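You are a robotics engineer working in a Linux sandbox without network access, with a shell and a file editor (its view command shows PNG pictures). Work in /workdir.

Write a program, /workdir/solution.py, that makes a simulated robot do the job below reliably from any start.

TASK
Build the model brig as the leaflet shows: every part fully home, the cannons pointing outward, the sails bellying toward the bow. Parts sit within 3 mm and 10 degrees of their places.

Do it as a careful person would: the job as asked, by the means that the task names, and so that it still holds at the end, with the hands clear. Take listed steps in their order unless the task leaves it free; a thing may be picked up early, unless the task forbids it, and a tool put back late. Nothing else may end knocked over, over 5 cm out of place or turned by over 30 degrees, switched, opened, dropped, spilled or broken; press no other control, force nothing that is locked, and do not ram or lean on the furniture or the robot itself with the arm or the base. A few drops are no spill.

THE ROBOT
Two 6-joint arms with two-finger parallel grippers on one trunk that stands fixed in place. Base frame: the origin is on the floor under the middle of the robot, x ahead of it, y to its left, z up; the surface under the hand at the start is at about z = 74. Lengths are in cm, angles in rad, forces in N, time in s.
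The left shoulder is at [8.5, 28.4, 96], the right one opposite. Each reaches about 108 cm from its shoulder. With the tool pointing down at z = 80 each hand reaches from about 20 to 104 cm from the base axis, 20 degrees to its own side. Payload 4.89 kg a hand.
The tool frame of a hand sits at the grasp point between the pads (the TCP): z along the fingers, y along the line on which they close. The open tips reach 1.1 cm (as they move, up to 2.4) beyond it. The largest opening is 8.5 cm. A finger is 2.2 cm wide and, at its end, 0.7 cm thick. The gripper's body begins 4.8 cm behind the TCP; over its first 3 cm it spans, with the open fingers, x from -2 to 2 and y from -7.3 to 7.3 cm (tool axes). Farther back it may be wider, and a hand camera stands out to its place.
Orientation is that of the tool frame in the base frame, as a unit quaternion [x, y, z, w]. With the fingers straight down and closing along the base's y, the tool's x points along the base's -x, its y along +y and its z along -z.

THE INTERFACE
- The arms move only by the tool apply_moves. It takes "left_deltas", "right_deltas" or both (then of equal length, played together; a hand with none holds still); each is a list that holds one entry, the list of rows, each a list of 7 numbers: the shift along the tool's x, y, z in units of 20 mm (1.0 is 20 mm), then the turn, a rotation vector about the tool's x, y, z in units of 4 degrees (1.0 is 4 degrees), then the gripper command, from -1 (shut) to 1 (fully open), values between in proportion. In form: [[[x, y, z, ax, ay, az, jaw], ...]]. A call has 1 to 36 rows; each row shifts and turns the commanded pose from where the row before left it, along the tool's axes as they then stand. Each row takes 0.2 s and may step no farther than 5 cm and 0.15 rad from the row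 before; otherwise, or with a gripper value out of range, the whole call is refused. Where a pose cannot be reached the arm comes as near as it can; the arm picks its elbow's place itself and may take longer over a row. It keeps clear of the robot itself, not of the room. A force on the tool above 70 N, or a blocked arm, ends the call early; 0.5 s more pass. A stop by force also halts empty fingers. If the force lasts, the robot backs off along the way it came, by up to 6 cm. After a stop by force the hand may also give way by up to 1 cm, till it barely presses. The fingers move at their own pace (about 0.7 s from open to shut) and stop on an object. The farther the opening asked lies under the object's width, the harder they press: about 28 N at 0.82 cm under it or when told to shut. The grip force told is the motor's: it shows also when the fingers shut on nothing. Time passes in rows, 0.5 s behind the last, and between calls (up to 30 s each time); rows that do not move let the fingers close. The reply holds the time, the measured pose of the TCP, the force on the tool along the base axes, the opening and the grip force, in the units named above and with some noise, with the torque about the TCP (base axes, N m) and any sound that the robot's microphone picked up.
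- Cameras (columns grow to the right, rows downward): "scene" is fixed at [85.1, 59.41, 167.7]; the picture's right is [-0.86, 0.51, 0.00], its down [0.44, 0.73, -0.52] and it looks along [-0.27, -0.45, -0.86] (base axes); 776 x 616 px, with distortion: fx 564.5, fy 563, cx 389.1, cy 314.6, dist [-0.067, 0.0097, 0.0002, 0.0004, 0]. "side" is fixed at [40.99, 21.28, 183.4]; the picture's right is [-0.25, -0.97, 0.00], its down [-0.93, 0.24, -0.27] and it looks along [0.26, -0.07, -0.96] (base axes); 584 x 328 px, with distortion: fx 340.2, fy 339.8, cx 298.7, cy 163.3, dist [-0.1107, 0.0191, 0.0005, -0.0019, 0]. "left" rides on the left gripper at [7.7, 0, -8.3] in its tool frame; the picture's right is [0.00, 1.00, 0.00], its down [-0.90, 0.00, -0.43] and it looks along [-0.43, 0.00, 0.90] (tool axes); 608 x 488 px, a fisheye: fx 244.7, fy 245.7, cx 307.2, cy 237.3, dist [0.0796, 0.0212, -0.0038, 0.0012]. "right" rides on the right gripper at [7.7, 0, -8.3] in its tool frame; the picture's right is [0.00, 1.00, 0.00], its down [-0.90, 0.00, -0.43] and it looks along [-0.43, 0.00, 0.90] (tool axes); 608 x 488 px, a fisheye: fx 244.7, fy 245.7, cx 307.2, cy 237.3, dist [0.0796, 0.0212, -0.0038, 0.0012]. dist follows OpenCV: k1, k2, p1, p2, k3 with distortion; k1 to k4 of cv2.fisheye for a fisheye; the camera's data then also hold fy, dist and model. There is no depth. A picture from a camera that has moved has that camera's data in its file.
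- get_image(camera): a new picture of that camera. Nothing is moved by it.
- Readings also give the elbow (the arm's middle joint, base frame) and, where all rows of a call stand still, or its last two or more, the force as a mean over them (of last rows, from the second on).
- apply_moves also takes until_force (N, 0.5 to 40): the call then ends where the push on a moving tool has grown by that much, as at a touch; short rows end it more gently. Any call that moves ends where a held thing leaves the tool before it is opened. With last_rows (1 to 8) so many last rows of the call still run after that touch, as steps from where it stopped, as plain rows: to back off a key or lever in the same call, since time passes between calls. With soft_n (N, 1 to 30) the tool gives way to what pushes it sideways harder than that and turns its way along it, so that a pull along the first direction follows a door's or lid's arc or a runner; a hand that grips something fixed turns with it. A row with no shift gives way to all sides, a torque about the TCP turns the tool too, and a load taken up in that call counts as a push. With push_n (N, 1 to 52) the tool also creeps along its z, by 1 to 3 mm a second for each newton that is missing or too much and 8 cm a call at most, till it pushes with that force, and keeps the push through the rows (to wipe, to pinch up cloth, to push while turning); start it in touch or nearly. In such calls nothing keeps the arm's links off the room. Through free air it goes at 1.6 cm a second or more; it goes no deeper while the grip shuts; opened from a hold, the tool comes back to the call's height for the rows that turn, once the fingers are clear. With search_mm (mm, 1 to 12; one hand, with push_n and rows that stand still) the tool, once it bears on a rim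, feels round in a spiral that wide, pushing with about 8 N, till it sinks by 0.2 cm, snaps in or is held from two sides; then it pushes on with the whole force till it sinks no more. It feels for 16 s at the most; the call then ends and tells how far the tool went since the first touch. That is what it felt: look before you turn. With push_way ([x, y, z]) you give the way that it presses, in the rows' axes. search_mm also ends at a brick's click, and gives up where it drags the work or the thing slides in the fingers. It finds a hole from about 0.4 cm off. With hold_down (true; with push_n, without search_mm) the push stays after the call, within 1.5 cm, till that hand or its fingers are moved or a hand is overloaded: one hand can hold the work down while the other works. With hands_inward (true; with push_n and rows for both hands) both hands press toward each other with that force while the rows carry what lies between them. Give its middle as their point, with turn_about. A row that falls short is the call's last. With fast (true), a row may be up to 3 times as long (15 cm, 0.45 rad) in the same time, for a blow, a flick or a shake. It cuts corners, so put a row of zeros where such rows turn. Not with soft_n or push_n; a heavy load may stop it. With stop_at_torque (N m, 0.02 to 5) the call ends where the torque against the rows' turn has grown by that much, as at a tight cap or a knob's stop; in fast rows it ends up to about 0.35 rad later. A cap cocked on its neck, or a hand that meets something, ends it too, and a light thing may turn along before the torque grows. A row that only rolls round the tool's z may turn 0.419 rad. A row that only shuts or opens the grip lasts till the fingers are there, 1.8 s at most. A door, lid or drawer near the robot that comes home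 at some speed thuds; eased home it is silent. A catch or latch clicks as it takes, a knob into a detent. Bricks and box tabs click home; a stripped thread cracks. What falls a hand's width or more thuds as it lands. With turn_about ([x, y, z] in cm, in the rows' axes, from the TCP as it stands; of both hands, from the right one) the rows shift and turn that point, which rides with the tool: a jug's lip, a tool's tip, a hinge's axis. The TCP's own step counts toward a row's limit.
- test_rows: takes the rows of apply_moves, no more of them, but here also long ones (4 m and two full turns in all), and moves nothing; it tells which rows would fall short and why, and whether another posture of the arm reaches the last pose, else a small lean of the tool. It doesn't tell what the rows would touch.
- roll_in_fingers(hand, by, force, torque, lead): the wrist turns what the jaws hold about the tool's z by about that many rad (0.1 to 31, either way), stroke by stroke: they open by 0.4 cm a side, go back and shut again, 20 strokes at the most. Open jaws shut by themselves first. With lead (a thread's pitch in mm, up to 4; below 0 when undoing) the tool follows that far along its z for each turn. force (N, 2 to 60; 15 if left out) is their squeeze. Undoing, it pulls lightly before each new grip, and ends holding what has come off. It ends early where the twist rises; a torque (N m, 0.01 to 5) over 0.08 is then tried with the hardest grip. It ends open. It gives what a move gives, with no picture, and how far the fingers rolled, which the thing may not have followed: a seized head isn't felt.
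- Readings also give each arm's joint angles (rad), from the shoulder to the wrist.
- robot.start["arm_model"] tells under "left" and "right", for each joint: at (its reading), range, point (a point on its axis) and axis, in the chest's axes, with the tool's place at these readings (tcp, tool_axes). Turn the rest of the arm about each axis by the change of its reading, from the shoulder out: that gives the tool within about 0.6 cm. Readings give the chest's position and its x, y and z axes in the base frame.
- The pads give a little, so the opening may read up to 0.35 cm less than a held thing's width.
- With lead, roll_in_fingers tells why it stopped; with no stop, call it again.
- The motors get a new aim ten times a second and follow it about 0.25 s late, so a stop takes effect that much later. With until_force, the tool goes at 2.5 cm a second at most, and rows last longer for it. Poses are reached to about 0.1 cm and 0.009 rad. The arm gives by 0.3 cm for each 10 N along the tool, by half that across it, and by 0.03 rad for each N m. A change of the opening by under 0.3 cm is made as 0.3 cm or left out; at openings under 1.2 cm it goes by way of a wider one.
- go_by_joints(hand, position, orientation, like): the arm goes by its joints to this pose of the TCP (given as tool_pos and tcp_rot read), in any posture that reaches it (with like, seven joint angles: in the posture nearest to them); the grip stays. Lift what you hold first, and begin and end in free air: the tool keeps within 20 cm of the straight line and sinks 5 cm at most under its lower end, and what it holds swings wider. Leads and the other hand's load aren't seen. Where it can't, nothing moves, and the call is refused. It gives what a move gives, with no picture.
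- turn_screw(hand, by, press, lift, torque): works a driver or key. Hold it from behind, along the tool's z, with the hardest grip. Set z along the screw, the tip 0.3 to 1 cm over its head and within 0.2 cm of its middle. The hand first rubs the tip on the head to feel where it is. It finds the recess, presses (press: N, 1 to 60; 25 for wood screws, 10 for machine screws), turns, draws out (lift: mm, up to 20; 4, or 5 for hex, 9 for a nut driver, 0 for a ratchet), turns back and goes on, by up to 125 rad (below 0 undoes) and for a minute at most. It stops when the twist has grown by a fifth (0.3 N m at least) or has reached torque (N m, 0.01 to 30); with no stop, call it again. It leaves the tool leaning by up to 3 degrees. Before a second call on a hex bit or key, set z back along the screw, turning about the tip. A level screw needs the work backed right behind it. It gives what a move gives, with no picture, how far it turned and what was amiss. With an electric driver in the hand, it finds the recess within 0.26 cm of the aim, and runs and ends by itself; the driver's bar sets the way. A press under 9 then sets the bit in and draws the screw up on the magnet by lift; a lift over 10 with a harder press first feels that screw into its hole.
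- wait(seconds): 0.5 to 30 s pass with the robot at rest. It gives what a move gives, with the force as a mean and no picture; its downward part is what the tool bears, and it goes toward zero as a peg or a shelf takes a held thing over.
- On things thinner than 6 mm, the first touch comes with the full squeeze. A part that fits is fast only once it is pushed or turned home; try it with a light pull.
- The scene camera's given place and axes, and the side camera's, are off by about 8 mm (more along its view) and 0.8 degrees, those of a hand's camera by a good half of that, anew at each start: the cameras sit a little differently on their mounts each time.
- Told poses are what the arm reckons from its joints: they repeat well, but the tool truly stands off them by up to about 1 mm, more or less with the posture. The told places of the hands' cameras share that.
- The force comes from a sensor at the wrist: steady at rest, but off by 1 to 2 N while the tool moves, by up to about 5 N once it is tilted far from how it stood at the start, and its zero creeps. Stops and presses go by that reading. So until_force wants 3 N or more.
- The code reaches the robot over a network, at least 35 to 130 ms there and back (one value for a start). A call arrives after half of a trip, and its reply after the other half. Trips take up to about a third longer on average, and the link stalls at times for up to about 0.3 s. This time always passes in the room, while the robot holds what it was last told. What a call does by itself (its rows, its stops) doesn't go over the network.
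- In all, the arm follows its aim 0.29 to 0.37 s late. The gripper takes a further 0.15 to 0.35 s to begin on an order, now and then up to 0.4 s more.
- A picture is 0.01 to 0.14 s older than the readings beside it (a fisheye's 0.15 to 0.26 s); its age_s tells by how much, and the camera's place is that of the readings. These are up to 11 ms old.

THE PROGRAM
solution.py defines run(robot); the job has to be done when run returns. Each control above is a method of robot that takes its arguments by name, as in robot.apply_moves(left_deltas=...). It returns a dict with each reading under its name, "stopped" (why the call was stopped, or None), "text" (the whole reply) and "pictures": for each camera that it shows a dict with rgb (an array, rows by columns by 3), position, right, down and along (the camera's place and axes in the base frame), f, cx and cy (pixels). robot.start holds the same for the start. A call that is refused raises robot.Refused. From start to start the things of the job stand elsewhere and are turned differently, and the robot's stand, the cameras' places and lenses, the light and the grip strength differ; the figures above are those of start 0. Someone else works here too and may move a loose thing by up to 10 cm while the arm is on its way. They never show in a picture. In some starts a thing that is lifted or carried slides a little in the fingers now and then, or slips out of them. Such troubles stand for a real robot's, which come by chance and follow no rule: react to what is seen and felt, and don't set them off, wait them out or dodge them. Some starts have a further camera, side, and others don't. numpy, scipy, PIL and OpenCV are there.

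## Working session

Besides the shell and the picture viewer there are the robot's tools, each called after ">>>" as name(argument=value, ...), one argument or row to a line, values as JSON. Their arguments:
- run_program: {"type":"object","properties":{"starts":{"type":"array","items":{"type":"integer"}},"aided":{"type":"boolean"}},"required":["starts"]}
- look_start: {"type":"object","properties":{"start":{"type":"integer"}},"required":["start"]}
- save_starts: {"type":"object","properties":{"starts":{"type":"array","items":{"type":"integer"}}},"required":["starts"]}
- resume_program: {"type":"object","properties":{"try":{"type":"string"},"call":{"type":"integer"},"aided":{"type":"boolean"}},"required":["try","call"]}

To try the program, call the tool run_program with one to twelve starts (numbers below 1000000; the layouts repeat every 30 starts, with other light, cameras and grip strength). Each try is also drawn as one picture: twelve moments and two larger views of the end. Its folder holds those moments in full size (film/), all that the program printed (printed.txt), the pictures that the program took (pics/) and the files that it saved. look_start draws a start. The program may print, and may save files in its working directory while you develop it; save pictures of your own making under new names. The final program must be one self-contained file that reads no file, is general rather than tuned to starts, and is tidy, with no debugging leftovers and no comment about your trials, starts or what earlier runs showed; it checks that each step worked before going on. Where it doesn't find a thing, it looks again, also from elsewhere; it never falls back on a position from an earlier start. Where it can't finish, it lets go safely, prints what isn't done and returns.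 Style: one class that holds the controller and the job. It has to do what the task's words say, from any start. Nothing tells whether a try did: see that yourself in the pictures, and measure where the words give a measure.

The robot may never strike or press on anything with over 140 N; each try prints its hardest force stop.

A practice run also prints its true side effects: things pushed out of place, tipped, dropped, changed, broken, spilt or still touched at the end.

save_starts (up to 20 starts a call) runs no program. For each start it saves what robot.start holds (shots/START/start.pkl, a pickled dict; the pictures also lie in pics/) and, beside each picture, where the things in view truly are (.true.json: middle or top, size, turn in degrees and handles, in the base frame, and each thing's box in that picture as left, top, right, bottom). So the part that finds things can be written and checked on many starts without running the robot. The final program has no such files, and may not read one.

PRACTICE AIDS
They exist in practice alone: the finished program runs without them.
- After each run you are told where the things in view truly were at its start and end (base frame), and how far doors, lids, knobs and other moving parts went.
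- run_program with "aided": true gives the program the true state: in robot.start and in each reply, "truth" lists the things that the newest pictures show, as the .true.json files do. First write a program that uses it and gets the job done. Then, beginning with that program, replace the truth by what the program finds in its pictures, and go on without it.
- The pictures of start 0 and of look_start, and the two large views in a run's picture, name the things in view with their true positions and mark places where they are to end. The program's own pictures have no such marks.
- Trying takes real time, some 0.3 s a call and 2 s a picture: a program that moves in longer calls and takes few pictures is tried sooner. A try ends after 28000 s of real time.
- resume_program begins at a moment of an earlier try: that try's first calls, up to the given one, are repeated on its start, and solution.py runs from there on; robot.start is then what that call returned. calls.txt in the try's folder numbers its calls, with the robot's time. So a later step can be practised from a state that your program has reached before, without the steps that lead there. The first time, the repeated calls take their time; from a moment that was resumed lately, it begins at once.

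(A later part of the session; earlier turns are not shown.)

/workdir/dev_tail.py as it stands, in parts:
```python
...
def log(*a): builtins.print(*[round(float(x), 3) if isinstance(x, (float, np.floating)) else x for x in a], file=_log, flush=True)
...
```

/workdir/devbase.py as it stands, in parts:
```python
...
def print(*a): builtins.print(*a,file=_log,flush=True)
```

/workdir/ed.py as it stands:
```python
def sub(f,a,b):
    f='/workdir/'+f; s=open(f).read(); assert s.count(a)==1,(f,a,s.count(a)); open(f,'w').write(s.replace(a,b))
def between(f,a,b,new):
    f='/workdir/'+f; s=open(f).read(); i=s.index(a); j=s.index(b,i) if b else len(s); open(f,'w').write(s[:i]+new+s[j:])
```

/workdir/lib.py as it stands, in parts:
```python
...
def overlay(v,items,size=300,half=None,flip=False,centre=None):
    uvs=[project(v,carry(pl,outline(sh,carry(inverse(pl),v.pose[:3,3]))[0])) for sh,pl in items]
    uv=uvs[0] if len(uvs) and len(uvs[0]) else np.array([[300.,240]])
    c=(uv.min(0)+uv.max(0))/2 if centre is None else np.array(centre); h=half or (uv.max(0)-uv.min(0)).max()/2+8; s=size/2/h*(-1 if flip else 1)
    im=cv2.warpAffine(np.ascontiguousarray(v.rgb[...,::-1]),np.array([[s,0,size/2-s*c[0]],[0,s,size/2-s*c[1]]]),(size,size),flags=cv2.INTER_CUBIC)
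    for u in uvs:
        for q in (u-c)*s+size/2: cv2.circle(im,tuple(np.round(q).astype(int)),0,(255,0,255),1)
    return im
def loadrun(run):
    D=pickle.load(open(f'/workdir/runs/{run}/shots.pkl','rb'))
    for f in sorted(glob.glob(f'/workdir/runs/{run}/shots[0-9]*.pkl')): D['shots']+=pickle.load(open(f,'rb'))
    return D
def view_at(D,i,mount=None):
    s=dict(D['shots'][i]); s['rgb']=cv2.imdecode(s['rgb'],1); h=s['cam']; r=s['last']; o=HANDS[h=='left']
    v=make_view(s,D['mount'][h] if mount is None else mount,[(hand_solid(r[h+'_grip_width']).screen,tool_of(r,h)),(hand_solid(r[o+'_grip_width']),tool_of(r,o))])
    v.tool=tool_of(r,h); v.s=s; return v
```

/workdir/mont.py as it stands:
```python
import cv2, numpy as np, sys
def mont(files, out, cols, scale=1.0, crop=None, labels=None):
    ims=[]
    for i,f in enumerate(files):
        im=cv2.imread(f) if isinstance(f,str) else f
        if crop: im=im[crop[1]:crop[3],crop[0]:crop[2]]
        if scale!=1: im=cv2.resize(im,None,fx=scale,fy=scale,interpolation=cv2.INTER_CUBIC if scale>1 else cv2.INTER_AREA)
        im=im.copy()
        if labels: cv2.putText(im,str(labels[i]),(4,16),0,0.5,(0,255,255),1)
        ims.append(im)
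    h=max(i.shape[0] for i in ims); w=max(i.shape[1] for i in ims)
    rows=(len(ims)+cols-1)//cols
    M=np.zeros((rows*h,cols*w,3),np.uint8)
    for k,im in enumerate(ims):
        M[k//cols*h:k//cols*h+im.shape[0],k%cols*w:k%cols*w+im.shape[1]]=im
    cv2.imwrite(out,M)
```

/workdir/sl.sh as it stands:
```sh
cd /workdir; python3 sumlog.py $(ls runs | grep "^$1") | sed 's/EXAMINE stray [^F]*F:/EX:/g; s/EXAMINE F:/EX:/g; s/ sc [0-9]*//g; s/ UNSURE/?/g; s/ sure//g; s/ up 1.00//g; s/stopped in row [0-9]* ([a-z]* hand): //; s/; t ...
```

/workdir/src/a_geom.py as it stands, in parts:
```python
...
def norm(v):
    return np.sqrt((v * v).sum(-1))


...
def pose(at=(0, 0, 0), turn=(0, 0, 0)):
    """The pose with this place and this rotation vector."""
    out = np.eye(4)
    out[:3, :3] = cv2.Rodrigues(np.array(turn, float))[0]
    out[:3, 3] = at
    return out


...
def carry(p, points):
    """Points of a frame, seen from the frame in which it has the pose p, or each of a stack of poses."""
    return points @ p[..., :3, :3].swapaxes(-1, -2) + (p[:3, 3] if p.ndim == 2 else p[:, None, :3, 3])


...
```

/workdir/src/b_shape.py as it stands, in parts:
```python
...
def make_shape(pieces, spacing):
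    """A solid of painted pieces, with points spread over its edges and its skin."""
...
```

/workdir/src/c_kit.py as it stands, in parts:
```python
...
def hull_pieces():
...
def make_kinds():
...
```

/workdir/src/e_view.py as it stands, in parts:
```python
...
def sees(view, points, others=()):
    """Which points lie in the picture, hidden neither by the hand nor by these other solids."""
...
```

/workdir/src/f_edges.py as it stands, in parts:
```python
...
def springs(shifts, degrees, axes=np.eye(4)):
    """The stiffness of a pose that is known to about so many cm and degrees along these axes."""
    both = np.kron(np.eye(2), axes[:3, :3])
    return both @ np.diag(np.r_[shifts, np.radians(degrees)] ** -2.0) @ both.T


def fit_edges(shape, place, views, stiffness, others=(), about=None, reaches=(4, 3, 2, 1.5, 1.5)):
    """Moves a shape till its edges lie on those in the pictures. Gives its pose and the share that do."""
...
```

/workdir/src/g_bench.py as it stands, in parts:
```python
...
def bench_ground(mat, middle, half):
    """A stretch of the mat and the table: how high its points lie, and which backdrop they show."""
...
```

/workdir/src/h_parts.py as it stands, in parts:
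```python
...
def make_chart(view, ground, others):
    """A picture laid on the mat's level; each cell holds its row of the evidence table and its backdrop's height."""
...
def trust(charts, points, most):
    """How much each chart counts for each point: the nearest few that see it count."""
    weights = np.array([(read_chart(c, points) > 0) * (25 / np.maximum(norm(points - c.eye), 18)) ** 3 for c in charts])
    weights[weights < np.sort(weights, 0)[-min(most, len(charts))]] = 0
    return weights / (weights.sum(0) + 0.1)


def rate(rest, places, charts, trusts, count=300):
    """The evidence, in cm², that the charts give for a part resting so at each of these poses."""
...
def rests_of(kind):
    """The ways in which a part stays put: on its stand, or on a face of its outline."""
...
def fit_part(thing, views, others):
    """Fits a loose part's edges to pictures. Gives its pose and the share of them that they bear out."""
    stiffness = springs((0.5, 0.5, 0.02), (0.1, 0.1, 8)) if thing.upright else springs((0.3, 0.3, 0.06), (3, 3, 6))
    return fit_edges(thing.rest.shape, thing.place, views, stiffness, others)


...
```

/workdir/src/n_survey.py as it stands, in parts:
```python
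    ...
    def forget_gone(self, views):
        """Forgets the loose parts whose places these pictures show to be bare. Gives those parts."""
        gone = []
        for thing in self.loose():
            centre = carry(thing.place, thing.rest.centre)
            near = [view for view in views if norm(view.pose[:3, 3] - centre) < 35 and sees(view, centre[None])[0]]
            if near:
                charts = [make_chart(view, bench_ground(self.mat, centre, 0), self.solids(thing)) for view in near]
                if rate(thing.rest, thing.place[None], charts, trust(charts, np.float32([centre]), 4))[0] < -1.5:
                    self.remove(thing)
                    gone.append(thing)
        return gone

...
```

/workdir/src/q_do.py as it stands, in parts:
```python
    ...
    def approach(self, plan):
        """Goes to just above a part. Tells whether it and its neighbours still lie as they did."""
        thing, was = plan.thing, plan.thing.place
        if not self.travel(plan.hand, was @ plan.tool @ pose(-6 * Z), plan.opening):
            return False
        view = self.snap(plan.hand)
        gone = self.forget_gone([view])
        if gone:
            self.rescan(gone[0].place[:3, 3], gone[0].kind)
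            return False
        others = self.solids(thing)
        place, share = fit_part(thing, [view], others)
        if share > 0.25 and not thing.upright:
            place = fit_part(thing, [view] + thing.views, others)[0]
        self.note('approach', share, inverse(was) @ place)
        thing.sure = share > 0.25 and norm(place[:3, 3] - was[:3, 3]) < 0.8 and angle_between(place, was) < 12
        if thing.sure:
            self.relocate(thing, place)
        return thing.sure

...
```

>>> run_program(
  starts=[1015,1016,1017,1018,1019,1020,1021,1022,1023,1024],
)

```text
start 1015: the program ran to its end; ended at 891 s after 408 calls; force stops 0; side effects: none; picture: runs/029_start1015/film.png
truly, at the start (base frame, cm): ship cannon middle [43.4, 41.6, 76.1], turned 53.0 degrees; ship cannon middle [37.0, -8.6, 75.3], turned 0.0 degrees; ship cannon middle [45.6, 3.2, 76.1], turned 164.0 degrees; ship cannon middle [50.3, 0.9, 76.1], turned 0.0 degrees; deck house middle [48.2, -11.7, 76.7], turned -101.0 degrees; ship boat middle [47.4, 11.4, 76.0], turned 99.0 degrees; ship helm middle [41.8, -5.0, 76.8], turned -136.0 degrees; thick mast middle [66.0, -32.0, 80.9], turned -90.0 degrees; wide sail middle [63.0, 36.2, 78.9], turned -90.0 degrees; topmast middle [52.8, -30.0, 79.5], turned -8.0 degrees; narrow sail middle [47.0, 36.2, 79.1], turned -90.0 degrees; pennant middle [41.0, -34.7, 76.8], turned -52.0 degrees; thick mast middle [66.0, -39.0, 80.9], turned -90.0 degrees; wide sail middle [63.0, 28.7, 78.9], turned -90.0 degrees; topmast middle [59.6, -37.2, 79.5], turned -81.0 degrees; narrow sail middle [47.0, 28.7, 79.1], turned -90.0 degrees
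truly, at the end (base frame, cm): ship cannon middle [56.2, -4.0, 82.9], turned -90.0 degrees; ship cannon middle [63.5, 4.4, 82.9], turned 90.0 degrees; ship cannon middle [63.6, -4.0, 82.9], turned 90.0 degrees; ship cannon middle [56.1, 4.4, 82.9], turned -90.0 degrees; deck house middle [59.8, 13.2, 83.5], turned -90.0 degrees; ship boat middle [59.9, 0.2, 82.8], turned 90.0 degrees; ship helm middle [59.8, 18.4, 83.6], turned -90.0 degrees; thick mast middle [59.9, -8.6, 86.1], turned -180.0 degrees; wide sail middle [59.8, 7.4, 88.0], turned -90.0 degrees; topmast middle [59.8, 8.2, 95.6], turned -90.0 degrees; narrow sail middle [59.9, 7.3, 96.4], turned -90.0 degrees; pennant middle [59.8, 6.8, 101.0], turned -90.0 degrees; thick mast middle [59.8, 8.3, 86.1], turned -90.0 degrees; wide sail middle [59.9, -9.4, 88.0], turned -90.0 degrees; topmast middle [59.9, -8.6, 95.6], turned -90.0 degrees; narrow sail middle [59.9, -9.5, 96.4], turned -89.0 degrees
The brig is built.

start 1016: the program ran to its end; ended at 804 s after 392 calls; force stops 0; side effects: none; picture: runs/029_start1016/film.png
truly, at the start (base frame, cm): ship cannon middle [64.6, 44.4, 75.3], turned -48.0 degrees; ship cannon middle [58.5, 20.3, 76.1], turned 15.0 degrees; ship cannon middle [58.5, 9.9, 76.1], turned 75.0 degrees; ship cannon middle [54.9, 3.7, 76.1], turned -4.0 degrees; deck house middle [52.5, -19.2, 76.7], turned -57.0 degrees; ship boat middle [55.6, -4.7, 76.0], turned -103.0 degrees; ship helm middle [67.0, -44.1, 76.8], turned 92.0 degrees; thick mast middle [76.0, -32.0, 80.9], turned -90.0 degrees; wide sail middle [73.0, 36.2, 78.9], turned -90.0 degrees; topmast middle [81.5, -36.2, 79.5], turned -69.0 degrees; narrow sail middle [57.0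, 36.2, 79.1], turned -90.0 degrees; pennant middle [59.7, -30.9, 76.8], turned -118.0 degrees; thick mast middle [76.0, -39.0, 80.9], turned -90.0 degrees; wide sail middle [73.0, 28.7, 78.9], turned -90.0 degrees; topmast middle [80.6, -30.0, 79.5], turned 117.0 degrees; narrow sail middle [57.0, 28.7, 79.1], turned -90.0 degrees
truly, at the end (base frame, cm): ship cannon middle [73.7, -4.0, 82.9], turned 91.0 degrees; ship cannon middle [66.3, 4.5, 82.9], turned -90.0 degrees; ship cannon middle [73.7, 4.5, 82.9], turned 90.0 degrees; ship cannon middle [66.3, -4.0, 82.9], turned -90.0 degrees; deck house middle [70.0, 13.3, 83.5], turned -90.0 degrees; ship boat middle [70.0, 0.2, 82.8], turned -89.0 degrees; ship helm middle [70.0, 18.4, 83.6], turned 90.0 degrees; thick mast middle [70.0, -8.5, 86.1], turned -90.0 degrees; wide sail middle [70.0, -9.4, 88.0], turned -90.0 degrees; topmast middle [70.0, -8.6, 95.6], turned -90.0 degrees; narrow sail middle [70.1, 7.4, 96.4], turned -89.0 degrees; pennant middle [70.0, 6.8, 101.0], turned -91.0 degrees; thick mast middle [70.0, 8.3, 86.1], turned -90.0 degrees; wide sail middle [70.0, 7.4, 88.0], turned -90.0 degrees; topmast middle [70.0, 8.2, 95.6], turned 90.0 degrees; narrow sail middle [70.1, -9.5, 96.4], turned -90.0 degrees
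The brig is built.

start 1017: the program ran to its end; ended at 817 s after 383 calls; force stops 0; side effects: none; picture: runs/029_start1017/film.png
truly, at the start (base frame, cm): ship cannon middle [65.6, 38.9, 76.1], turned 124.0 degrees; ship cannon middle [55.1, 22.2, 76.1], turned 171.0 degrees; ship cannon middle [66.9, 13.9, 76.1], turned -6.0 degrees; ship cannon middle [61.9, 18.0, 76.1], turned -63.0 degrees; deck house middle [64.8, -1.5, 76.7], turned -165.0 degrees; ship boat middle [64.8, 25.1, 76.0], turned 114.0 degrees; ship helm middle [56.6, -4.5, 76.8], turned -119.0 degrees; thick mast middle [81.0, -17.0, 80.9], turned -90.0 degrees; wide sail middle [78.0, 51.2, 78.9], turned -90.0 degrees; topmast middle [63.1, -11.1, 79.5], turned -94.0 degrees; narrow sail middle [62.0, 51.2, 79.1], turned -90.0 degrees; pennant middle [55.0, -25.8, 76.8], turned 82.0 degrees; thick mast middle [81.0, -24.0, 80.9], turned -90.0 degrees; wide sail middle [78.0, 43.7, 78.9], turned -90.0 degrees; topmast middle [55.2, -19.6, 79.5], turned 77.0 degrees; narrow sail middle [62.0, 43.7, 79.1], turned -90.0 degrees
truly, at the end (base frame, cm): ship cannon middle [78.7, 19.6, 82.9], turned 90.0 degrees; ship cannon middle [71.4, 19.6, 82.9], turned -90.0 degrees; ship cannon middle [78.7, 11.0, 82.9], turned 90.0 degrees; ship cannon middle [71.3, 11.1, 82.9], turned -90.0 degrees; deck house middle [75.1, 28.3, 83.5], turned 90.0 degrees; ship boat middle [75.0, 15.3, 82.8], turned 90.0 degrees; ship helm middle [75.0, 33.5, 83.6], turned -90.0 degrees; thick mast middle [75.0, 23.4, 86.1], turned -90.0 degrees; wide sail middle [75.0, 22.5, 88.0], turned -90.0 degrees; topmast middle [75.1, 23.3, 95.6], turned -90.0 degrees; narrow sail middle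 [75.1, 22.5, 96.4], turned -89.0 degrees; pennant middle [75.1, 5.1, 101.0], turned -90.0 degrees; thick mast middle [75.0, 6.5, 86.1], turned -90.0 degrees; wide sail middle [75.0, 5.6, 88.0], turned -90.0 degrees; topmast middle [75.1, 6.5, 95.6], turned 90.0 degrees; narrow sail middle [75.1, 5.6, 96.4], turned -90.0 degrees
The brig is built.

start 1018: the program ran to its end; ended at 864 s after 394 calls; force stops 0; side effects: none; picture: runs/029_start1018/film.png
truly, at the start (base frame, cm): ship cannon middle [52.5, -8.2, 75.9], turned 123.0 degrees; ship cannon middle [63.7, 36.4, 76.1], turned 13.0 degrees; ship cannon middle [60.7, 5.0, 76.1], turned -88.0 degrees; ship cannon middle [65.7, 0.7, 76.1], turned -84.0 degrees; deck house middle [63.1, -28.2, 76.7], turned 77.0 degrees; ship boat middle [61.5, -8.5, 76.0], turned -84.0 degrees; ship helm middle [55.3, -18.2, 76.8], turned 11.0 degrees; thick mast middle [81.0, -37.0, 80.9], turned -90.0 degrees; wide sail middle [78.0, 31.2, 78.9], turned -90.0 degrees; topmast middle [59.1, -48.1, 79.5], turned -171.0 degrees; narrow sail middle [62.0, 31.2, 79.1], turned -90.0 degrees; pennant middle [67.5, -34.6, 76.8], turned -41.0 degrees; thick mast middle [81.0, -44.0, 80.9], turned -90.0 degrees; wide sail middle [78.0, 23.7, 78.9], turned -90.0 degrees; topmast middle [86.0, -29.8, 79.5], turned -18.0 degrees; narrow sail middle [62.0, 23.7, 79.1], turned -90.0 degrees
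truly, at the end (base frame, cm): ship cannon middle [78.7, -8.9, 82.9], turned 90.0 degrees; ship cannon middle [78.7, -0.5, 82.9], turned 91.0 degrees; ship cannon middle [71.3, -8.9, 82.9], turned -90.0 degrees; ship cannon middle [71.3, -0.4, 82.9], turned -90.0 degrees; deck house middle [75.0, 8.4, 83.5], turned 90.0 degrees; ship boat middle [75.0, -4.7, 82.8], turned -90.0 degrees; ship helm middle [75.0, 13.5, 83.6], turned 90.0 degrees; thick mast middle [75.0, -13.5, 86.1], turned -90.0 degrees; wide sail middle [75.1, 2.5, 88.0], turned -90.0 degrees; topmast middle [75.1, -13.5, 95.6], turned -180.0 degrees; narrow sail middle [75.1, 2.4, 96.4], turned -90.0 degrees; pennant middle [75.1, -14.9, 101.0], turned -90.0 degrees; thick mast middle [75.0, 3.3, 86.1], turned -90.0 degrees; wide sail middle [75.1, -14.3, 88.0], turned -90.0 degrees; topmast middle [75.0, 3.3, 95.6], turned 0.0 degrees; narrow sail middle [75.1, -14.4, 96.4], turned -90.0 degrees
The brig is built.

start 1019: the program ran to its end; ended at 806 s after 374 calls; force stops 0; side effects: none; picture: runs/029_start1019/film.png
truly, at the start (base frame, cm): ship cannon middle [42.8, 21.0, 76.1], turned -83.0 degrees; ship cannon middle [38.2, 14.7, 76.1], turned -28.0 degrees; ship cannon middle [45.2, 11.7, 76.1], turned -68.0 degrees; ship cannon middle [50.9, 1.1, 76.1], turned 155.0 degrees; deck house middle [41.8, -6.5, 76.7], turned 109.0 degrees; ship boat middle [46.5, 1.5, 76.0], turned -84.0 degrees; ship helm middle [49.8, -13.0, 76.8], turned -60.0 degrees; thick mast middle [66.0, -27.0, 80.9], turned -90.0 degrees; wide sail middle [63.0, 41.2, 78.9], turned -90.0 degrees; topmast middle [42.4, -24.3, 79.5], turned 125.0 degrees; narrow sail middle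 [47.0, 41.2, 79.1], turned -90.0 degrees; pennant middle [50.0, -36.2, 76.8], turned -48.0 degrees; thick mast middle [66.0, -34.0, 80.9], turned -90.0 degrees; wide sail middle [63.0, 33.7, 78.9], turned -90.0 degrees; topmast middle [57.0, -30.3, 79.5], turned 39.0 degrees; narrow sail middle [47.0, 33.7, 79.1], turned -90.0 degrees
truly, at the end (base frame, cm): ship cannon middle [56.3, 1.0, 82.9], turned -90.0 degrees; ship cannon middle [63.7, 0.9, 82.9], turned 90.0 degrees; ship cannon middle [63.7, 9.5, 82.9], turned 90.0 degrees; ship cannon middle [56.3, 9.5, 82.9], turned -91.0 degrees; deck house middle [60.0, 18.3, 83.5], turned -90.0 degrees; ship boat middle [60.0, 5.2, 82.8], turned -90.0 degrees; ship helm middle [60.0, 23.4, 83.6], turned 90.0 degrees; thick mast middle [60.0, 13.3, 86.1], turned -90.0 degrees; wide sail middle [60.0, 12.4, 88.0], turned -90.0 degrees; topmast middle [60.0, -3.6, 95.6], turned 90.0 degrees; narrow sail middle [60.1, 12.3, 96.4], turned -90.0 degrees; pennant middle [60.1, -5.1, 101.0], turned -90.0 degrees; thick mast middle [60.0, -3.5, 86.1], turned -90.0 degrees; wide sail middle [60.0, -4.4, 88.0], turned -90.0 degrees; topmast middle [60.0, 13.2, 95.5], turned 0.0 degrees; narrow sail middle [60.1, -4.4, 96.4], turned -90.0 degrees
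The brig is built.

start 1020: the program ran to its end; ended at 854 s after 411 calls; force stops 0; side effects: none; picture: runs/029_start1020/film.png
truly, at the start (base frame, cm): ship cannon middle [70.0, 51.7, 76.1], turned 135.0 degrees; ship cannon middle [51.2, 6.3, 76.1], turned 43.0 degrees; ship cannon middle [57.2, 8.3, 76.1], turned -139.0 degrees; ship cannon middle [55.7, 14.4, 76.1], turned -81.0 degrees; deck house middle [55.4, -9.2, 76.7], turned 99.0 degrees; ship boat middle [58.7, 1.5, 76.0], turned 12.0 degrees; ship helm middle [48.9, 1.1, 76.8], turned 16.0 degrees; thick mast middle [76.0, -22.0, 80.9], turned -90.0 degrees; wide sail middle [73.0, 46.2, 78.9], turned -90.0 degrees; topmast middle [81.9, -14.5, 79.5], turned 167.0 degrees; narrow sail middle [57.0, 46.2, 79.1], turned -90.0 degrees; pennant middle [54.8, -16.3, 76.8], turned 10.0 degrees; thick mast middle [76.0, -29.0, 80.9], turned -90.0 degrees; wide sail middle [73.0, 38.7, 78.9], turned -90.0 degrees; topmast middle [48.6, -16.5, 79.5], turned 10.0 degrees; narrow sail middle [57.0, 38.7, 79.1], turned -90.0 degrees
truly, at the end (base frame, cm): ship cannon middle [73.7, 14.5, 82.9], turned 90.0 degrees; ship cannon middle [73.7, 6.0, 82.9], turned 90.0 degrees; ship cannon middle [66.3, 14.5, 82.9], turned -90.0 degrees; ship cannon middle [66.3, 6.0, 82.9], turned -90.0 degrees; deck house middle [70.0, 23.3, 83.5], turned 90.0 degrees; ship boat middle [70.0, 10.3, 82.8], turned -90.0 degrees; ship helm middle [70.0, 28.4, 83.6], turned 90.0 degrees; thick mast middle [70.0, 18.3, 86.1], turned -90.0 degrees; wide sail middle [70.0, 17.4, 88.0], turned -90.0 degrees; topmast middle [70.0, 1.4, 95.5], turned 180.0 degrees; narrow sail middle [70.1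, 17.4, 96.4], turned -90.0 degrees; pennant middle [70.1, 16.8, 101.0], turned -90.0 degrees; thick mast middle [70.0, 1.5, 86.1], turned -90.0 degrees; wide sail middle [70.1, 0.6, 88.0], turned -89.0 degrees; topmast middle [70.1, 18.2, 95.6], turned 90.0 degrees; narrow sail middle [70.0, 0.6, 96.4], turned -90.0 degrees
The brig is built.

start 1021: the program ran to its end; ended at 849 s after 405 calls; force stops 0; side effects: none; picture: runs/029_start1021/film.png
truly, at the start (base frame, cm): ship cannon middle [44.0, 24.7, 76.1], turned 111.0 degrees; ship cannon middle [43.8, -4.4, 76.1], turned -17.0 degrees; ship cannon middle [56.1, 13.7, 76.1], turned 97.0 degrees; ship cannon middle [55.4, 7.8, 76.1], turned -178.0 degrees; deck house middle [53.7, -3.6, 76.7], turned -61.0 degrees; ship boat middle [51.5, 6.5, 76.0], turned -84.0 degrees; ship helm middle [54.5, -10.7, 76.8], turned -110.0 degrees; thick mast middle [71.0, -22.0, 80.9], turned -90.0 degrees; wide sail middle [68.0, 46.2, 78.9], turned -90.0 degrees; topmast middle [46.7, -27.6, 79.5], turned 122.0 degrees; narrow sail middle [52.0, 46.2, 79.1], turned -90.0 degrees; pennant middle [66.9, -20.4, 76.8], turned 126.0 degrees; thick mast middle [71.0, -29.0, 80.9], turned -90.0 degrees; wide sail middle [68.0, 38.7, 78.9], turned -90.0 degrees; topmast middle [60.0, -33.7, 79.5], turned 150.0 degrees; narrow sail middle [52.0, 38.7, 79.1], turned -90.0 degrees
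truly, at the end (base frame, cm): ship cannon middle [68.7, 6.0, 82.9], turned 90.0 degrees; ship cannon middle [61.3, 6.0, 82.9], turned -89.0 degrees; ship cannon middle [68.7, 14.5, 82.9], turned 90.0 degrees; ship cannon middle [61.3, 14.5, 82.9], turned -90.0 degrees; deck house middle [65.0, 23.3, 83.5], turned 90.0 degrees; ship boat middle [65.0, 10.3, 82.8], turned -90.0 degrees; ship helm middle [65.0, 28.4, 83.6], turned -90.0 degrees; thick mast middle [65.0, 18.3, 86.1], turned -90.0 degrees; wide sail middle [65.0, 17.4, 88.0], turned -90.0 degrees; topmast middle [65.1, 1.4, 95.6], turned 90.0 degrees; narrow sail middle [65.0, 17.4, 96.4], turned -90.0 degrees; pennant middle [65.0, 16.8, 101.0], turned -90.0 degrees; thick mast middle [65.0, 1.5, 86.1], turned -90.0 degrees; wide sail middle [65.0, 0.6, 88.0], turned -90.0 degrees; topmast middle [65.0, 18.2, 95.6], turned -180.0 degrees; narrow sail middle [65.1, 0.6, 96.4], turned -90.0 degrees
The brig is built.

start 1022: the program ran to its end; ended at 971 s after 448 calls; force stops 0; side effects: none; picture: runs/029_start1022/film.png
truly, at the start (base frame, cm): ship cannon middle [64.2, 36.5, 76.1], turned -153.0 degrees; ship cannon middle [49.1, 19.0, 76.1], turned 118.0 degrees; ship cannon middle [55.6, 6.4, 76.1], turned 118.0 degrees; ship cannon middle [58.2, 0.6, 76.1], turned -144.0 degrees; deck house middle [50.4, -25.1, 76.7], turned -126.0 degrees; ship boat middle [57.1, -10.8, 76.0], turned 87.0 degrees; ship helm middle [53.7, -17.0, 76.8], turned 130.0 degrees; thick mast middle [76.0, -37.0, 80.9], turned -90.0 degrees; wide sail middle [73.0, 31.2, 78.9], turned -90.0 degrees; topmast middle [81.4, -44.9, 79.5], turned 157.0 degrees; narrow sail middle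 [57.0, 31.2, 79.1], turned -90.0 degrees; pennant middle [53.2, -44.8, 76.8], turned -177.0 degrees; thick mast middle [76.0, -44.0, 80.9], turned -90.0 degrees; wide sail middle [73.0, 23.7, 78.9], turned -90.0 degrees; topmast middle [80.0, -31.0, 79.5], turned 75.0 degrees; narrow sail middle [57.0, 23.7, 79.1], turned -90.0 degrees
truly, at the end (base frame, cm): ship cannon middle [66.3, -9.0, 82.9], turned -90.0 degrees; ship cannon middle [73.7, -0.5, 82.9], turned 91.0 degrees; ship cannon middle [73.7, -9.0, 82.9], turned 90.0 degrees; ship cannon middle [66.3, -0.5, 82.9], turned -90.0 degrees; deck house middle [70.0, 8.3, 83.5], turned -90.0 degrees; ship boat middle [70.0, -4.7, 82.8], turned 90.0 degrees; ship helm middle [69.9, 13.4, 83.6], turned 90.0 degrees; thick mast middle [70.0, -13.5, 86.1], turned -90.0 degrees; wide sail middle [70.0, -14.4, 88.0], turned -91.0 degrees; topmast middle [70.0, 3.2, 95.5], turned 180.0 degrees; narrow sail middle [69.9, 2.4, 96.4], turned -90.0 degrees; pennant middle [70.0, 1.9, 101.0], turned -90.0 degrees; thick mast middle [70.0, 3.3, 86.1], turned -90.0 degrees; wide sail middle [70.0, 2.4, 88.0], turned -90.0 degrees; topmast middle [70.0, -13.6, 95.6], turned 90.0 degrees; narrow sail middle [70.1, -14.4, 96.4], turned -90.0 degrees
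The brig is built.

start 1023: the program ran to its end; ended at 894 s after 434 calls; force stops 0; side effects: none; picture: runs/029_start1023/film.png
truly, at the start (base frame, cm): ship cannon middle [57.1, 25.8, 75.3], turned 89.0 degrees; ship cannon middle [61.2, 11.1, 76.1], turned -80.0 degrees; ship cannon middle [65.7, 20.0, 76.1], turned -88.0 degrees; ship cannon middle [71.8, 13.1, 76.1], turned -2.0 degrees; deck house middle [59.3, 3.2, 76.7], turned -114.0 degrees; ship boat middle [71.4, 5.9, 76.0], turned -72.0 degrees; ship helm middle [69.7, -6.7, 76.8], turned -98.0 degrees; thick mast middle [86.0, -22.0, 80.9], turned -90.0 degrees; wide sail middle [83.0, 46.2, 78.9], turned -90.0 degrees; topmast middle [61.3, -22.6, 79.5], turned 127.0 degrees; narrow sail middle [67.0, 46.2, 79.1], turned -90.0 degrees; pennant middle [67.4, -32.5, 76.8], turned -89.0 degrees; thick mast middle [86.0, -29.0, 80.9], turned -90.0 degrees; wide sail middle [83.0, 38.7, 78.9], turned -90.0 degrees; topmast middle [74.3, -32.9, 79.5], turned -80.0 degrees; narrow sail middle [67.0, 38.7, 79.1], turned -90.0 degrees
truly, at the end (base frame, cm): ship cannon middle [83.7, 14.5, 82.9], turned 90.0 degrees; ship cannon middle [76.3, 6.0, 82.9], turned -90.0 degrees; ship cannon middle [76.3, 14.5, 82.9], turned -90.0 degrees; ship cannon middle [83.7, 6.0, 82.9], turned 90.0 degrees; deck house middle [80.0, 23.3, 83.5], turned -90.0 degrees; ship boat middle [80.0, 10.3, 82.8], turned 89.0 degrees; ship helm middle [80.1, 28.4, 83.6], turned -90.0 degrees; thick mast middle [80.0, 18.3, 86.1], turned -90.0 degrees; wide sail middle [80.0, 17.4, 88.0], turned -90.0 degrees; topmast middle [80.0, 18.3, 95.5], turned 180.0 degrees; narrow sail middle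 [80.1, 0.5, 96.4], turned -90.0 degrees; pennant middle [80.1, 0.0, 101.0], turned -90.0 degrees; thick mast middle [80.0, 1.5, 86.1], turned -90.0 degrees; wide sail middle [80.0, 0.6, 88.0], turned -90.0 degrees; topmast middle [80.1, 1.4, 95.6], turned -90.0 degrees; narrow sail middle [80.0, 17.4, 96.4], turned -90.0 degrees
The brig is built.

start 1024: the program ran to its end; ended at 924 s after 440 calls; force stops 0; side effects: none; picture: runs/029_start1024/film.png
truly, at the start (base frame, cm): ship cannon middle [46.9, 32.2, 75.3], turned 180.0 degrees; ship cannon middle [48.9, 11.8, 76.1], turned -102.0 degrees; ship cannon middle [55.7, 15.0, 76.1], turned -88.0 degrees; ship cannon middle [59.6, 11.6, 76.1], turned 82.0 degrees; deck house middle [51.7, -6.6, 76.7], turned 14.0 degrees; ship boat middle [55.4, 0.5, 76.0], turned -160.0 degrees; ship helm middle [57.1, -11.5, 76.8], turned -93.0 degrees; thick mast middle [76.0, -27.0, 80.9], turned -90.0 degrees; wide sail middle [73.0, 41.2, 78.9], turned -90.0 degrees; topmast middle [89.6, -27.7, 75.0], turned -93.0 degrees; narrow sail middle [57.0, 41.2, 79.1], turned -90.0 degrees; pennant middle [52.3, -36.5, 76.8], turned 108.0 degrees; thick mast middle [76.0, -34.0, 80.9], turned -90.0 degrees; wide sail middle [73.0, 33.7, 78.9], turned -90.0 degrees; topmast middle [63.7, -32.0, 79.5], turned -19.0 degrees; narrow sail middle [57.0, 33.7, 79.1], turned -90.0 degrees
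truly, at the end (base frame, cm): ship cannon middle [73.7, 1.0, 82.9], turned 90.0 degrees; ship cannon middle [66.3, 1.0, 82.9], turned -90.0 degrees; ship cannon middle [66.3, 9.5, 82.9], turned -90.0 degrees; ship cannon middle [73.7, 9.5, 82.9], turned 90.0 degrees; deck house middle [70.0, 18.3, 83.5], turned -90.0 degrees; ship boat middle [70.0, 5.3, 82.8], turned 90.0 degrees; ship helm middle [70.0, 23.4, 83.6], turned -90.0 degrees; thick mast middle [70.0, 13.3, 86.1], turned -90.0 degrees; wide sail middle [70.0, -4.4, 88.0], turned -91.0 degrees; topmast middle [70.0, 13.3, 95.5], turned -180.0 degrees; narrow sail middle [70.1, 12.4, 96.4], turned -90.0 degrees; pennant middle [70.0, -4.9, 101.0], turned -91.0 degrees; thick mast middle [70.0, -3.5, 86.1], turned -90.0 degrees; wide sail middle [70.1, 12.4, 88.0], turned -89.0 degrees; topmast middle [70.0, -3.5, 95.6], turned 0.0 degrees; narrow sail middle [70.0, -4.4, 96.4], turned -90.0 degrees
The brig is built.
```

```bash
cd /workdir && bash sl.sh 029
```

```text
## 029_start1015
t216 cannon R r c2.8 w4.1: A0.38 SET_DOWN L0.51 EX:cannon [43.99 -23.34 74.82] sh 0.34?
t316 boat S l c0.1 w2.2: A0.78 L0.68 R119/0.91 t-0.01 L0.63[0 -1 0][0.16 -0.01 -0.29] turn [0.13 0.08 0.01] p15:0.06 H3.7 P-0.11
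t358 deck house S l c0.4 w4.2: A0.64 L0.62[0 1 0][-0.01 0.01 0.35] turn [0.04 0.38 -0.07] R103/0.86 t-0.07 L0.74 p15:-0.07 H5.5 P-0.02
t539 wide sail S l c0.6 w1.64: A0.64 L0.57[0 1 1][-0.12 -0.02 0.24] turn [0.04 7.6 0.3] S0.53 t-0.17 L0.72 p15:-0.19 H2.3
t653 topmast S r c0.1 w0.6: A0.51 STOP[303]the held thing left the tool; the commanded pose  SET_DOWN RESCAN F:topmast [52.87 -29.87 74.77] sh 0.55 FAILED topmast
t682 topmast S r c0.1 w0.6: A0.56 L0.42[0 3 0][-0.14 -0.05 0.83] turn [0.05 0.02 -0.2] S0.56 t-0.17 L0.51 p15:-0.18 H3.9
end t 891 cpu 91.756
## 029_start1016
t313 deck house S l c0.4 w4.2: A0.58 L0.74 R93/0.87 t-0.02 L0.73 p15:-0.01 H5.5 P0.06 EX:helm [66.99 -44.13 74.83] sh 0.53?
t518 wide sail S l c0.6 w1.64: A0.65 L0.58 S0.55 t-0.08 L0.69 p15:-0.11 H2.2 EX:topmast [80.63 -30.05 74.8] sh 0.60? EX:topmast [81.51 -36.24 74.83] sh 0.64?
end t 804 cpu 97.275
## 029_start1017
t200 cannon R l c3.0 w4.1: A0.57 SET_DOWN L0.59 EX:cannon [57.52 8.16 74.88] sh 0.60
t322 deck house S l c0.4 w4.2: A0.63 L0.77 R88/0.91 t0.43 s-0.14 L0.66[0 -1 0][0.05 0. -0.17] turn [0.19 1.06 -0.] p15:-0.01 H5.7 P0.10
end t 817 cpu 86.439
## 029_start1018
t544 wide sail S l c0.7 w1.64: A0.66 L0.52[0 1 0][-0.1 -0.07 0.22] turn [0.09 1.13 0.01] S0.55 t-0.18 L0.67 p15:-0.18 H2.2 EX:topmast [59.11 -48.1 74.77] sh 0.49? EX:topmast [85.98 -29.79 74.78] sh 0.49?
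t720 narrow sail S l c0.7 w1.44: A0.66 L0.66 S0.63 t-0.12 L0.64 p15:-0.12 H1.9 EX:pennant [63.41 -48.59 74.79] sh 0.46?
end t 864 cpu 104.657
## 029_start1019
t152 cannon S l c0.6 w1.6: A0.57 L0.57 R302/0.94 t0.49 s0.11 L0.43 p15:0.09 H4.4 P0.01
end t 806 cpu 83.423
## 029_start1020
t220 cannon R l c1.7 w1.6: A0.53 SET_DOWN L0.60 EX:cannon [53.98 12.17 74.83] sh 0.54
t338 deck house S l c0.4 w4.2: A0.66 L0.72 R76/0.88 t-0.02 L0.72 p15:-0.04 H5.3 P0.00 EX:helm [48.91 1.18 74.83] sh 0.52?
t548 wide sail S l c0.6 w1.64: A0.70 L0.64 S0.55 t-0.11 L0.71 p15:-0.13 H2.0 EX:topmast [48.63 -16.43 74.79] sh 0.61? EX:topmast [81.91 -14.41 74.78] sh 0.62?
t724 narrow sail S l c0.6 w1.44: A0.68 L0.57[-1 1 0][-0.02 -0.05 0.28] turn [0.34 3.69 0.54] S0.70 t-0.15 L0.69 p15:-0.16 H2.2
end t 854 cpu 104.155
## 029_start1021
t241 cannon R l c2.8 w4.1: A0.61 SET_DOWN L0.68 EX:cannon [47.45 18.12 74.82] sh 0.56
t564 wide sail S l c0.6 w1.64: A0.70 L0.69 S0.59 t-0.10 L0.74 p15:-0.10 H2.0 EX:topmast [59.98 -33.66 74.77] sh 0.59?
end t 849 cpu 107.277
## 029_start1022
t106 cannon S r c0.6 w1.6: GONE ['narrow sail [57.01 31.95 79.99] [-0.2 0.5 -89.7] sh 0.63'] RESCAN F:narrow sail [57.15 31.94 80.] sh 0.58 FAILED cannon
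t179 cannon S r c0.6 w1.6: GONE ['narrow sail [57.15 31.94 80.] [0.1 0.9 -90.] sh 0.58'] RESCAN F:narrow sail [57.16 31.93 80.03] sh 0.60 FAILED cannon
t248 cannon S r c0.6 w1.6: GONE ['narrow sail [57.16 31.93 80.03] [0.2 0.9 -90.] sh 0.60'] RESCAN F:narrow sail [57.17 31.94 80.03] sh 0.58 FAILED cannon
t274 cannon S l c0.7 w1.6: A0.66 L0.43 R197/0.91 t0.88 s0.25 L0.50 p15:0.26 L0.43 p30:0.19 H4.9 P-0.01
t328 cannon S r c0.6 w1.6: GONE ['narrow sail [57.17 31.94 80.03] [0.3 1. -90.] sh 0.58'] RESCAN F:narrow sail [57.17 31.93 80.02] sh 0.60 FAILED cannon
t398 boat S r c0.1 w2.2: A0.83 L0.56 R139/0.78 t-0.01 L0.56 p15:-0.01 H3.5 P0.04 EX:deck house [50.5 -25.18 74.8] sh 0.66?
t675 wide sail S l c0.6 w1.64: A0.68 L0.58 S0.53 t-0.05 L0.66 p15:-0.11 H2.6 EX:topmast [80.05 -31.01 74.79] sh 0.58? EX:topmast [81.42 -44.93 74.82] sh 0.62?
end t 971 cpu 109.687
## 029_start1023
t222 cannon R l c2.8 w4.1: A0.51 SET_DOWN L0.60 EX:cannon [62.43 15.14 74.85] sh 0.52
t298 boat R l c2.8 w5.9: A0.74 SET_DOWN L0.60 EX:boat [64.01 15.12 74.82] sh 0.67
t344 boat S l c0.2 w2.2: A0.73 L0.68 R140/0.88 t-0.01 L0.70 p15:-0.07 H3.9 P-0.08 EX:deck house [59.32 3.2 74.77] sh 0.62?
t586 wide sail S l c0.7 w1.64: A0.69 L0.66 S0.53 t-0.04 L0.69 p15:-0.11 H1.9 EX:topmast [74.33 -32.91 74.78] sh 0.69?
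t752 narrow sail S l c0.7 w1.44: A0.69 L0.71 S0.68 t-0.07 L0.70 p15:-0.06 H1.6 EX:pennant [67.42 -31.16 74.77] sh 0.60?
end t 894 cpu 116.169
## 029_start1024
t496 wide sail S l c0.6 w1.64: A0.67 L0.63 S0.56 t-0.15 L0.66 p15:-0.16 H2.4 EX:topmast [84.87 -27.56 75.75] up -0.15 sh 0.59?
t580 topmast R r c1.8 w0.92: A0.63 STOP[288]the held thing left the tool; the commanded pose  SET_DOWN RESCAN stray 18/0.57 17/0.57 F:topmast [84.7 -27.48 75.67] up -0.16 sh 0.57? EX:topmast [84.71 -27.5 75.71] up -0.15 sh 0.57?
t624 topmast R r c2.1 w0.92: A0.62 SET_DOWN L0.61 EX:topmast [51.75 0.27 76.52] up -0.15 sh 0.69?
t673 topmast R l c4.3 w1.6: A0.70 SET_DOWN L0.40 EX:topmast [52.48 2.55 74.77] sh 0.60
end t 924 cpu 117.263
```

```bash
cd /workdir && grep -B3 GONE runs/029_start1022/log.txt | cut -c1-150; cat > t58.py <<'E'
from lib import *
import re
kinds=make_kinds(); hullshape=make_shape(hull_pieces(),0.5)
D=loadrun('029_start1022'); L=open('runs/029_start1022/log.txt').read()
ims=[]
for i in map(int,re.findall(r'picture (\d+) \w+\nGONE',L)):
    s=D['shots'][i]; v=view_at(D,i)
    for k,p,loose in s['world']:
        if loose and 'sail' in k:
            rest=rests_of(kinds[k])[-1]; centre=carry(p,rest.centre)
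            solids=[(hullshape if k2=='hull' else kinds[k2].shape,q) for k2,q,_ in s['world'] if k2 and q is not p]
            if norm(v.pose[:3,3]-centre)<35 and sees(v,centre[None])[0]:
                ch=[make_chart(v,bench_ground(D['mat'],centre,0),solids)]
                print(i,k,norm(v.pose[:3,3]-centre),rate(rest,p[None],ch,trust(ch,np.float32([centre]),4)),fit_edges(rest.shape,p,[v],springs((0.3,0.3,0.06),(3,3,6)),solids)[1], v.pose[:3,3], centre, ch[0].grid[0,0], ch[0].grid[-1,-1])
                if len(ims)<2: ims+=[overlay(v,[(rest.shape,p)],500,half=60),cv2.resize(v.rgb[...,::-1],(623,500))]
cv2.imwrite('o.png',np.hstack(ims))
E
python3 t58.py
```

```text
===== cannon SEAT [54.92  5.97 74.8 ] [  0.   -0.  -60.6] right cost 0.646 w 1.6 3.2 2.5 tool [0.   0.   3.15] [ 127.3 -127.3    0. ] cpu 22.443
  [60] t=116 r 14  [55.    5.96 84.05] F [-0.3, -0.5, 0.5] w 3.19 
  [61] picture 28 right
GONE ['narrow sail [57.01 31.95 79.99] [ -0.2   0.5 -89.7] up 1.00 sc 77 sh 0.63 sure']
--
  [92] t=183 l 18  [ 38.02  62.05 105.75] F [0.1, -0.5, -0.3] w 0.0 
  [93] t=188 r 19  [54.86  5.95 83.95] F [-0.5, 0.0, -0.3] w 3.19 
  [94] picture 37 right
GONE ['narrow sail [57.15 31.94 80.  ] [  0.1   0.9 -90. ] up 1.00 sc 38 sh 0.58 sure']
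--
  [124] t=253 l 19  [ 37.95  62.03 105.82] F [0.4, -0.7, 0.0] w 0.0 
  [125] t=257 r 19  [54.74  5.95 83.87] F [-0.3, 0.0, 0.1] w 3.19 
  [126] picture 46 right
GONE ['narrow sail [57.16 31.93 80.03] [  0.2   0.9 -90. ] up 1.00 sc 36 sh 0.60 sure']
--
  [162] t=333 l 20  [ 37.95  62.03 105.81] F [0.2, -0.8, -0.3] w 0.0 
  [163] t=337 r 19  [54.88  5.9  83.86] F [-0.5, 0.1, 0.2] w 3.19 
  [164] picture 56 right
GONE ['narrow sail [57.17 31.94 80.03] [  0.3   1.  -90. ] up 1.00 sc 38 sh 0.58 sure']
28 narrow sail 32.61196131123331 [-7.363] 0.7501023991089298 [47.689  2.507 92.686] [57.017 31.092 80.059] [41.017 15.092 74.8  ] [73.017 44.492 74.8  ]
37 narrow sail 32.62006615455746 [-5.786] 0.7768679301836368 [47.683  2.528 92.679] [57.147 31.079 80.055] [41.147 15.079 74.8  ] [72.947 44.479 74.8  ]
46 narrow sail 32.62553779923637 [-3.859] 0.7819930851350246 [47.553  2.508 92.589] [57.159 31.072 80.09 ] [41.159 15.072 74.8  ] [72.959 44.472 74.8  ]
56 narrow sail 32.566757444828035 [-4.166] 0.7736384595114933 [47.671  2.53  92.556] [57.167 31.076 80.085] [41.167 15.076 74.8  ] [72.967 44.476 74.8  ]
```

View /workdir/o.png

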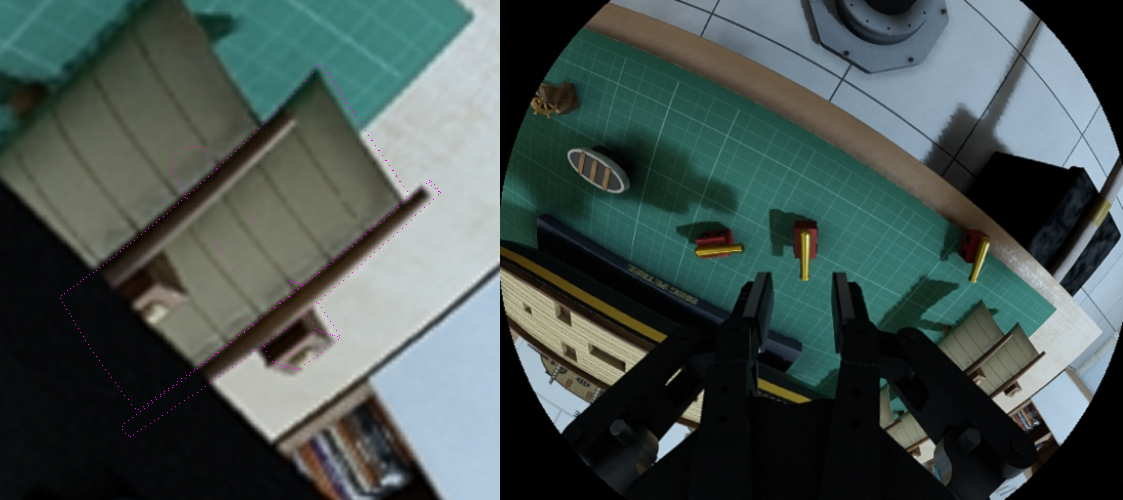

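```bash
cd /workdir && cat > t59.py <<'E'
from lib import *
import re
kinds=make_kinds(); hullshape=make_shape(hull_pieces(),0.5)
for f in sorted(glob.glob('runs/0[12]*/log.txt')):
    L=open(f).read(); run=f.split('/')[1]
    ev=re.findall(r'picture (\d+) \w+\nGONE (.*)',L)
    if not ev or not glob.glob(f'runs/{run}/shots00.pkl'): continue
    D=loadrun(run)
    for i,txt in ev:
        i=int(i); s=D['shots'][i]
        if 'world' not in s: continue
        v=view_at(D,i)
        for k,p,loose in s['world']:
            if not loose: continue
            ms=[np.array(m.split(),float) for m in re.findall("'"+k+r' \[([^\]]*)\]',txt)]
            if not any(norm(m-p[:3,3])<0.05 for m in ms): continue
            rest=rests_of(kinds[k])[-1 if kinds[k].stand and p[2,2]>0.99 else 0]; centre=carry(p,rest.centre)
            solids=[(hullshape if k2=='hull' else kinds[k2].shape,q) for k2,q,_ in s['world'] if k2 and q is not p]
            if norm(v.pose[:3,3]-centre)<35 and sees(v,centre[None])[0]:
                ch=[make_chart(v,bench_ground(D['mat'],centre,0),solids)]
                later=[round(float(norm(q[:3,3]-p[:3,3])),1) for k2,q,l in D['shots'][min(i+5,len(D['shots'])-1)]['world'] if k2==k]
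                print(run,i,k,round(norm(v.pose[:3,3]-centre)),rate(rest,p[None],ch,trust(ch,np.float32([centre]),4)).round(1),round(fit_edges(rest.shape,p,[v],springs((0.3,0.3,0.06),(3,3,6)),solids)[1],2),round(fit_edges(rest.shape,p,[v],springs((0.5,0.5,0.02),(.1,.1,8)),solids)[1],2),'moved',min(later,default=None))
E
python3 t59.py
```

```text
021_start65 36 cannon 18 [-13.5] 0.02 0.03 moved 6.4
022_start63 246 wide sail 19 [-41.4] 0.15 0.1 moved 16.3
022_start66 26 cannon 28 [-7.1] 0.31 0.32 moved 1.1
022_start73 55 cannon 19 [-2.] 0.33 0.3 moved 1.0
023_start70 28 cannon 18 [-12.2] 0.05 0.05 moved 8.8
023_start75 30 cannon 17 [-14.2] 0.19 0.17 moved 4.3
029_start1022 28 narrow sail 33 [-7.4] 0.75 0.74 moved 0.1
029_start1022 37 narrow sail 33 [-5.8] 0.78 0.75 moved 0.0
029_start1022 46 narrow sail 33 [-3.9] 0.78 0.73 moved 0.0
029_start1022 56 narrow sail 33 [-4.2] 0.77 0.75 moved 0.0
```

```bash
cd /workdir && python3 - <<'E'
from ed import *
sub('src/n_survey.py','''                charts = [make_chart(view, bench_ground(self.mat, centre, 0), self.solids(thing)) for view in near]
                if rate(thing.rest, thing.place[None], charts, trust(charts, np.float32([centre]), 4))[0] < -1.5:
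''','''                others = self.solids(thing)
                charts = [make_chart(view, bench_ground(self.mat, centre, 0), others) for view in near]
                score = rate(thing.rest, thing.place[None], charts, trust(charts, np.float32([centre]), 4))[0]
                if score < -1.5 and fit_part(thing, near, others)[1] < 0.42:
''')
E
grep -n "^rims\|^support\|=====" runs/029_start1015/log.txt | cut -c1-110
```

```text
70:===== cannon SEAT [45.4   2.43 74.8 ] [  0.    0.  -16.9] right cost 0.63 w 1.6 3.2 2.5 tool [0.   0.   3.1
81:rims 354 0.925 [ 0.01  0.01  0.01  0.    0.   -0.  ]
101:===== cannon SEAT [42.75 42.12 74.81] [  -0.    -0.  -128.6] left cost 0.788 w 1.6 3.2 2.5 tool [0.  0.  3
113:rims 244 0.917 [-0.01  0.    0.    0.   -0.   -0.  ]
134:===== cannon SEAT [37.08 -7.82 74.01] [  0.    0.  179.7] left cost 0.819 w 1.6 3.2 2.5 tool [0.  0.  3.4]
145:rims 293 0.942 [-0.03  0.    0.    0.    0.    0.  ]
165:===== cannon RELAY [50.32  1.72 74.8 ] [  0.   -0.  179.1] right cost 2.797 w 4.1 5.7 5.0 tool [0.   0.7  
196:===== cannon SEAT [ 43.99 -23.34  74.82] [ 0.  -0.   0.5] right cost 0.644 w 1.6 3.2 2.5 tool [0.   0.   3
207:rims 189 0.882 [ 0.04  0.01  0.    0.   -0.   -0.  ]
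228:===== boat SEAT [47.38 11.41 74.8 ] [ 0.   0.  98.9] left cost 0.103 w 2.2 3.8 3.1 tool [0.   0.   3.73] [
240:rims 119 0.906 [-0.04 -0.04  0.    0.    0.    0.  ]
259:===== deck house SEAT [ 48.23 -11.68  74.75] [-0.   0.  78.8] left cost 0.374 w 4.2 5.8 5.1 tool [0.   0. 
270:rims 103 0.864 [0.02 0.04 0.   0.   0.   0.  ]
289:===== helm SEAT [41.82 -4.99 74.81] [-0.   0.  43.2] left cost 0.325 w 1.8 3.4 2.3 tool [0.   0.   3.84] [
300:rims 126 0.625 [-0.01 -0.    0.   -0.   -0.   -0.  ]
320:===== mast SEAT [ 66.05 -31.99  74.72] [-0.1 -0.1 90.5] right cost 0.094 w 0.8 2.4 1.7 tool [ 0.    0.   1
332:rims 47 0.791 [ 0.02  0.02  0.   -0.   -0.   -0.  ]
349:===== mast SEAT [ 66.01 -38.99  74.74] [ 0.2 -0.  90.3] right cost 0.098 w 0.8 2.4 1.7 tool [ 0.    0.   1
360:rims 122 0.697 [-0.13 -0.09  0.    0.   -0.   -0.  ]
377:===== wide sail SEAT [62.99 29.51 79.95] [  0.6   0.8 -90. ] left cost 0.595 w 1.64 3.24 2.54 tool [-0.5  
389:support 0.532 [-0.04  0.02]
405:===== wide sail SEAT [62.95 36.97 80.03] [  0.3   0.5 -89.8] left cost 0.572 w 1.64 3.24 2.54 tool [-0.5  
416:support 0.561 [-0.15 -0.02]
430:===== topmast SEAT [ 59.63 -37.18  74.76] [ 0.  -0.1  8.8] right cost 0.068 w 0.6 2.2 1.5 tool [0.   0.   
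442:support 0.515 [ 0.06 -0.08]
458:===== topmast SEAT [ 52.83 -29.98  74.75] [ 0.   0.1 -7.3] right cost 0.109 w 0.6 2.2 1.5 tool [0.   0.   
483:===== topmast SEAT [ 52.87 -29.87  74.77] [-0.  -0.  82.2] right cost 0.137 w 0.6 2.2 1.5 tool [0.   0.   
494:support 0.559 [-0.11 -0.05]
510:===== narrow sail SEAT [46.97 29.52 80.02] [  0.8   0.4 -89.9] left cost 0.609 w 1.44 3.04 2.34 tool [-0.5
522:support 0.691 [0.   0.06]
538:===== narrow sail SEAT [46.93 36.97 80.03] [  0.5   1.1 -89.9] left cost 0.574 w 1.44 3.04 2.34 tool [-0.5
549:support 0.699 [-0.13  0.08]
565:===== pennant SEAT [ 55.43 -38.67  74.77] [  0.    0.  167.5] right cost 0.224 w 1.4 3.0 2.3 tool [0.   0.
577:support 0.457 [ 0.07 -0.16]
593:===== pennant SEAT [ 40.2  -33.67  74.77] [ -0.   -0.  -50.2] left cost 0.316 w 1.4 3.0 2.3 tool [0.   0. 
605:support 0.57 [-0.07 -0.03]
```

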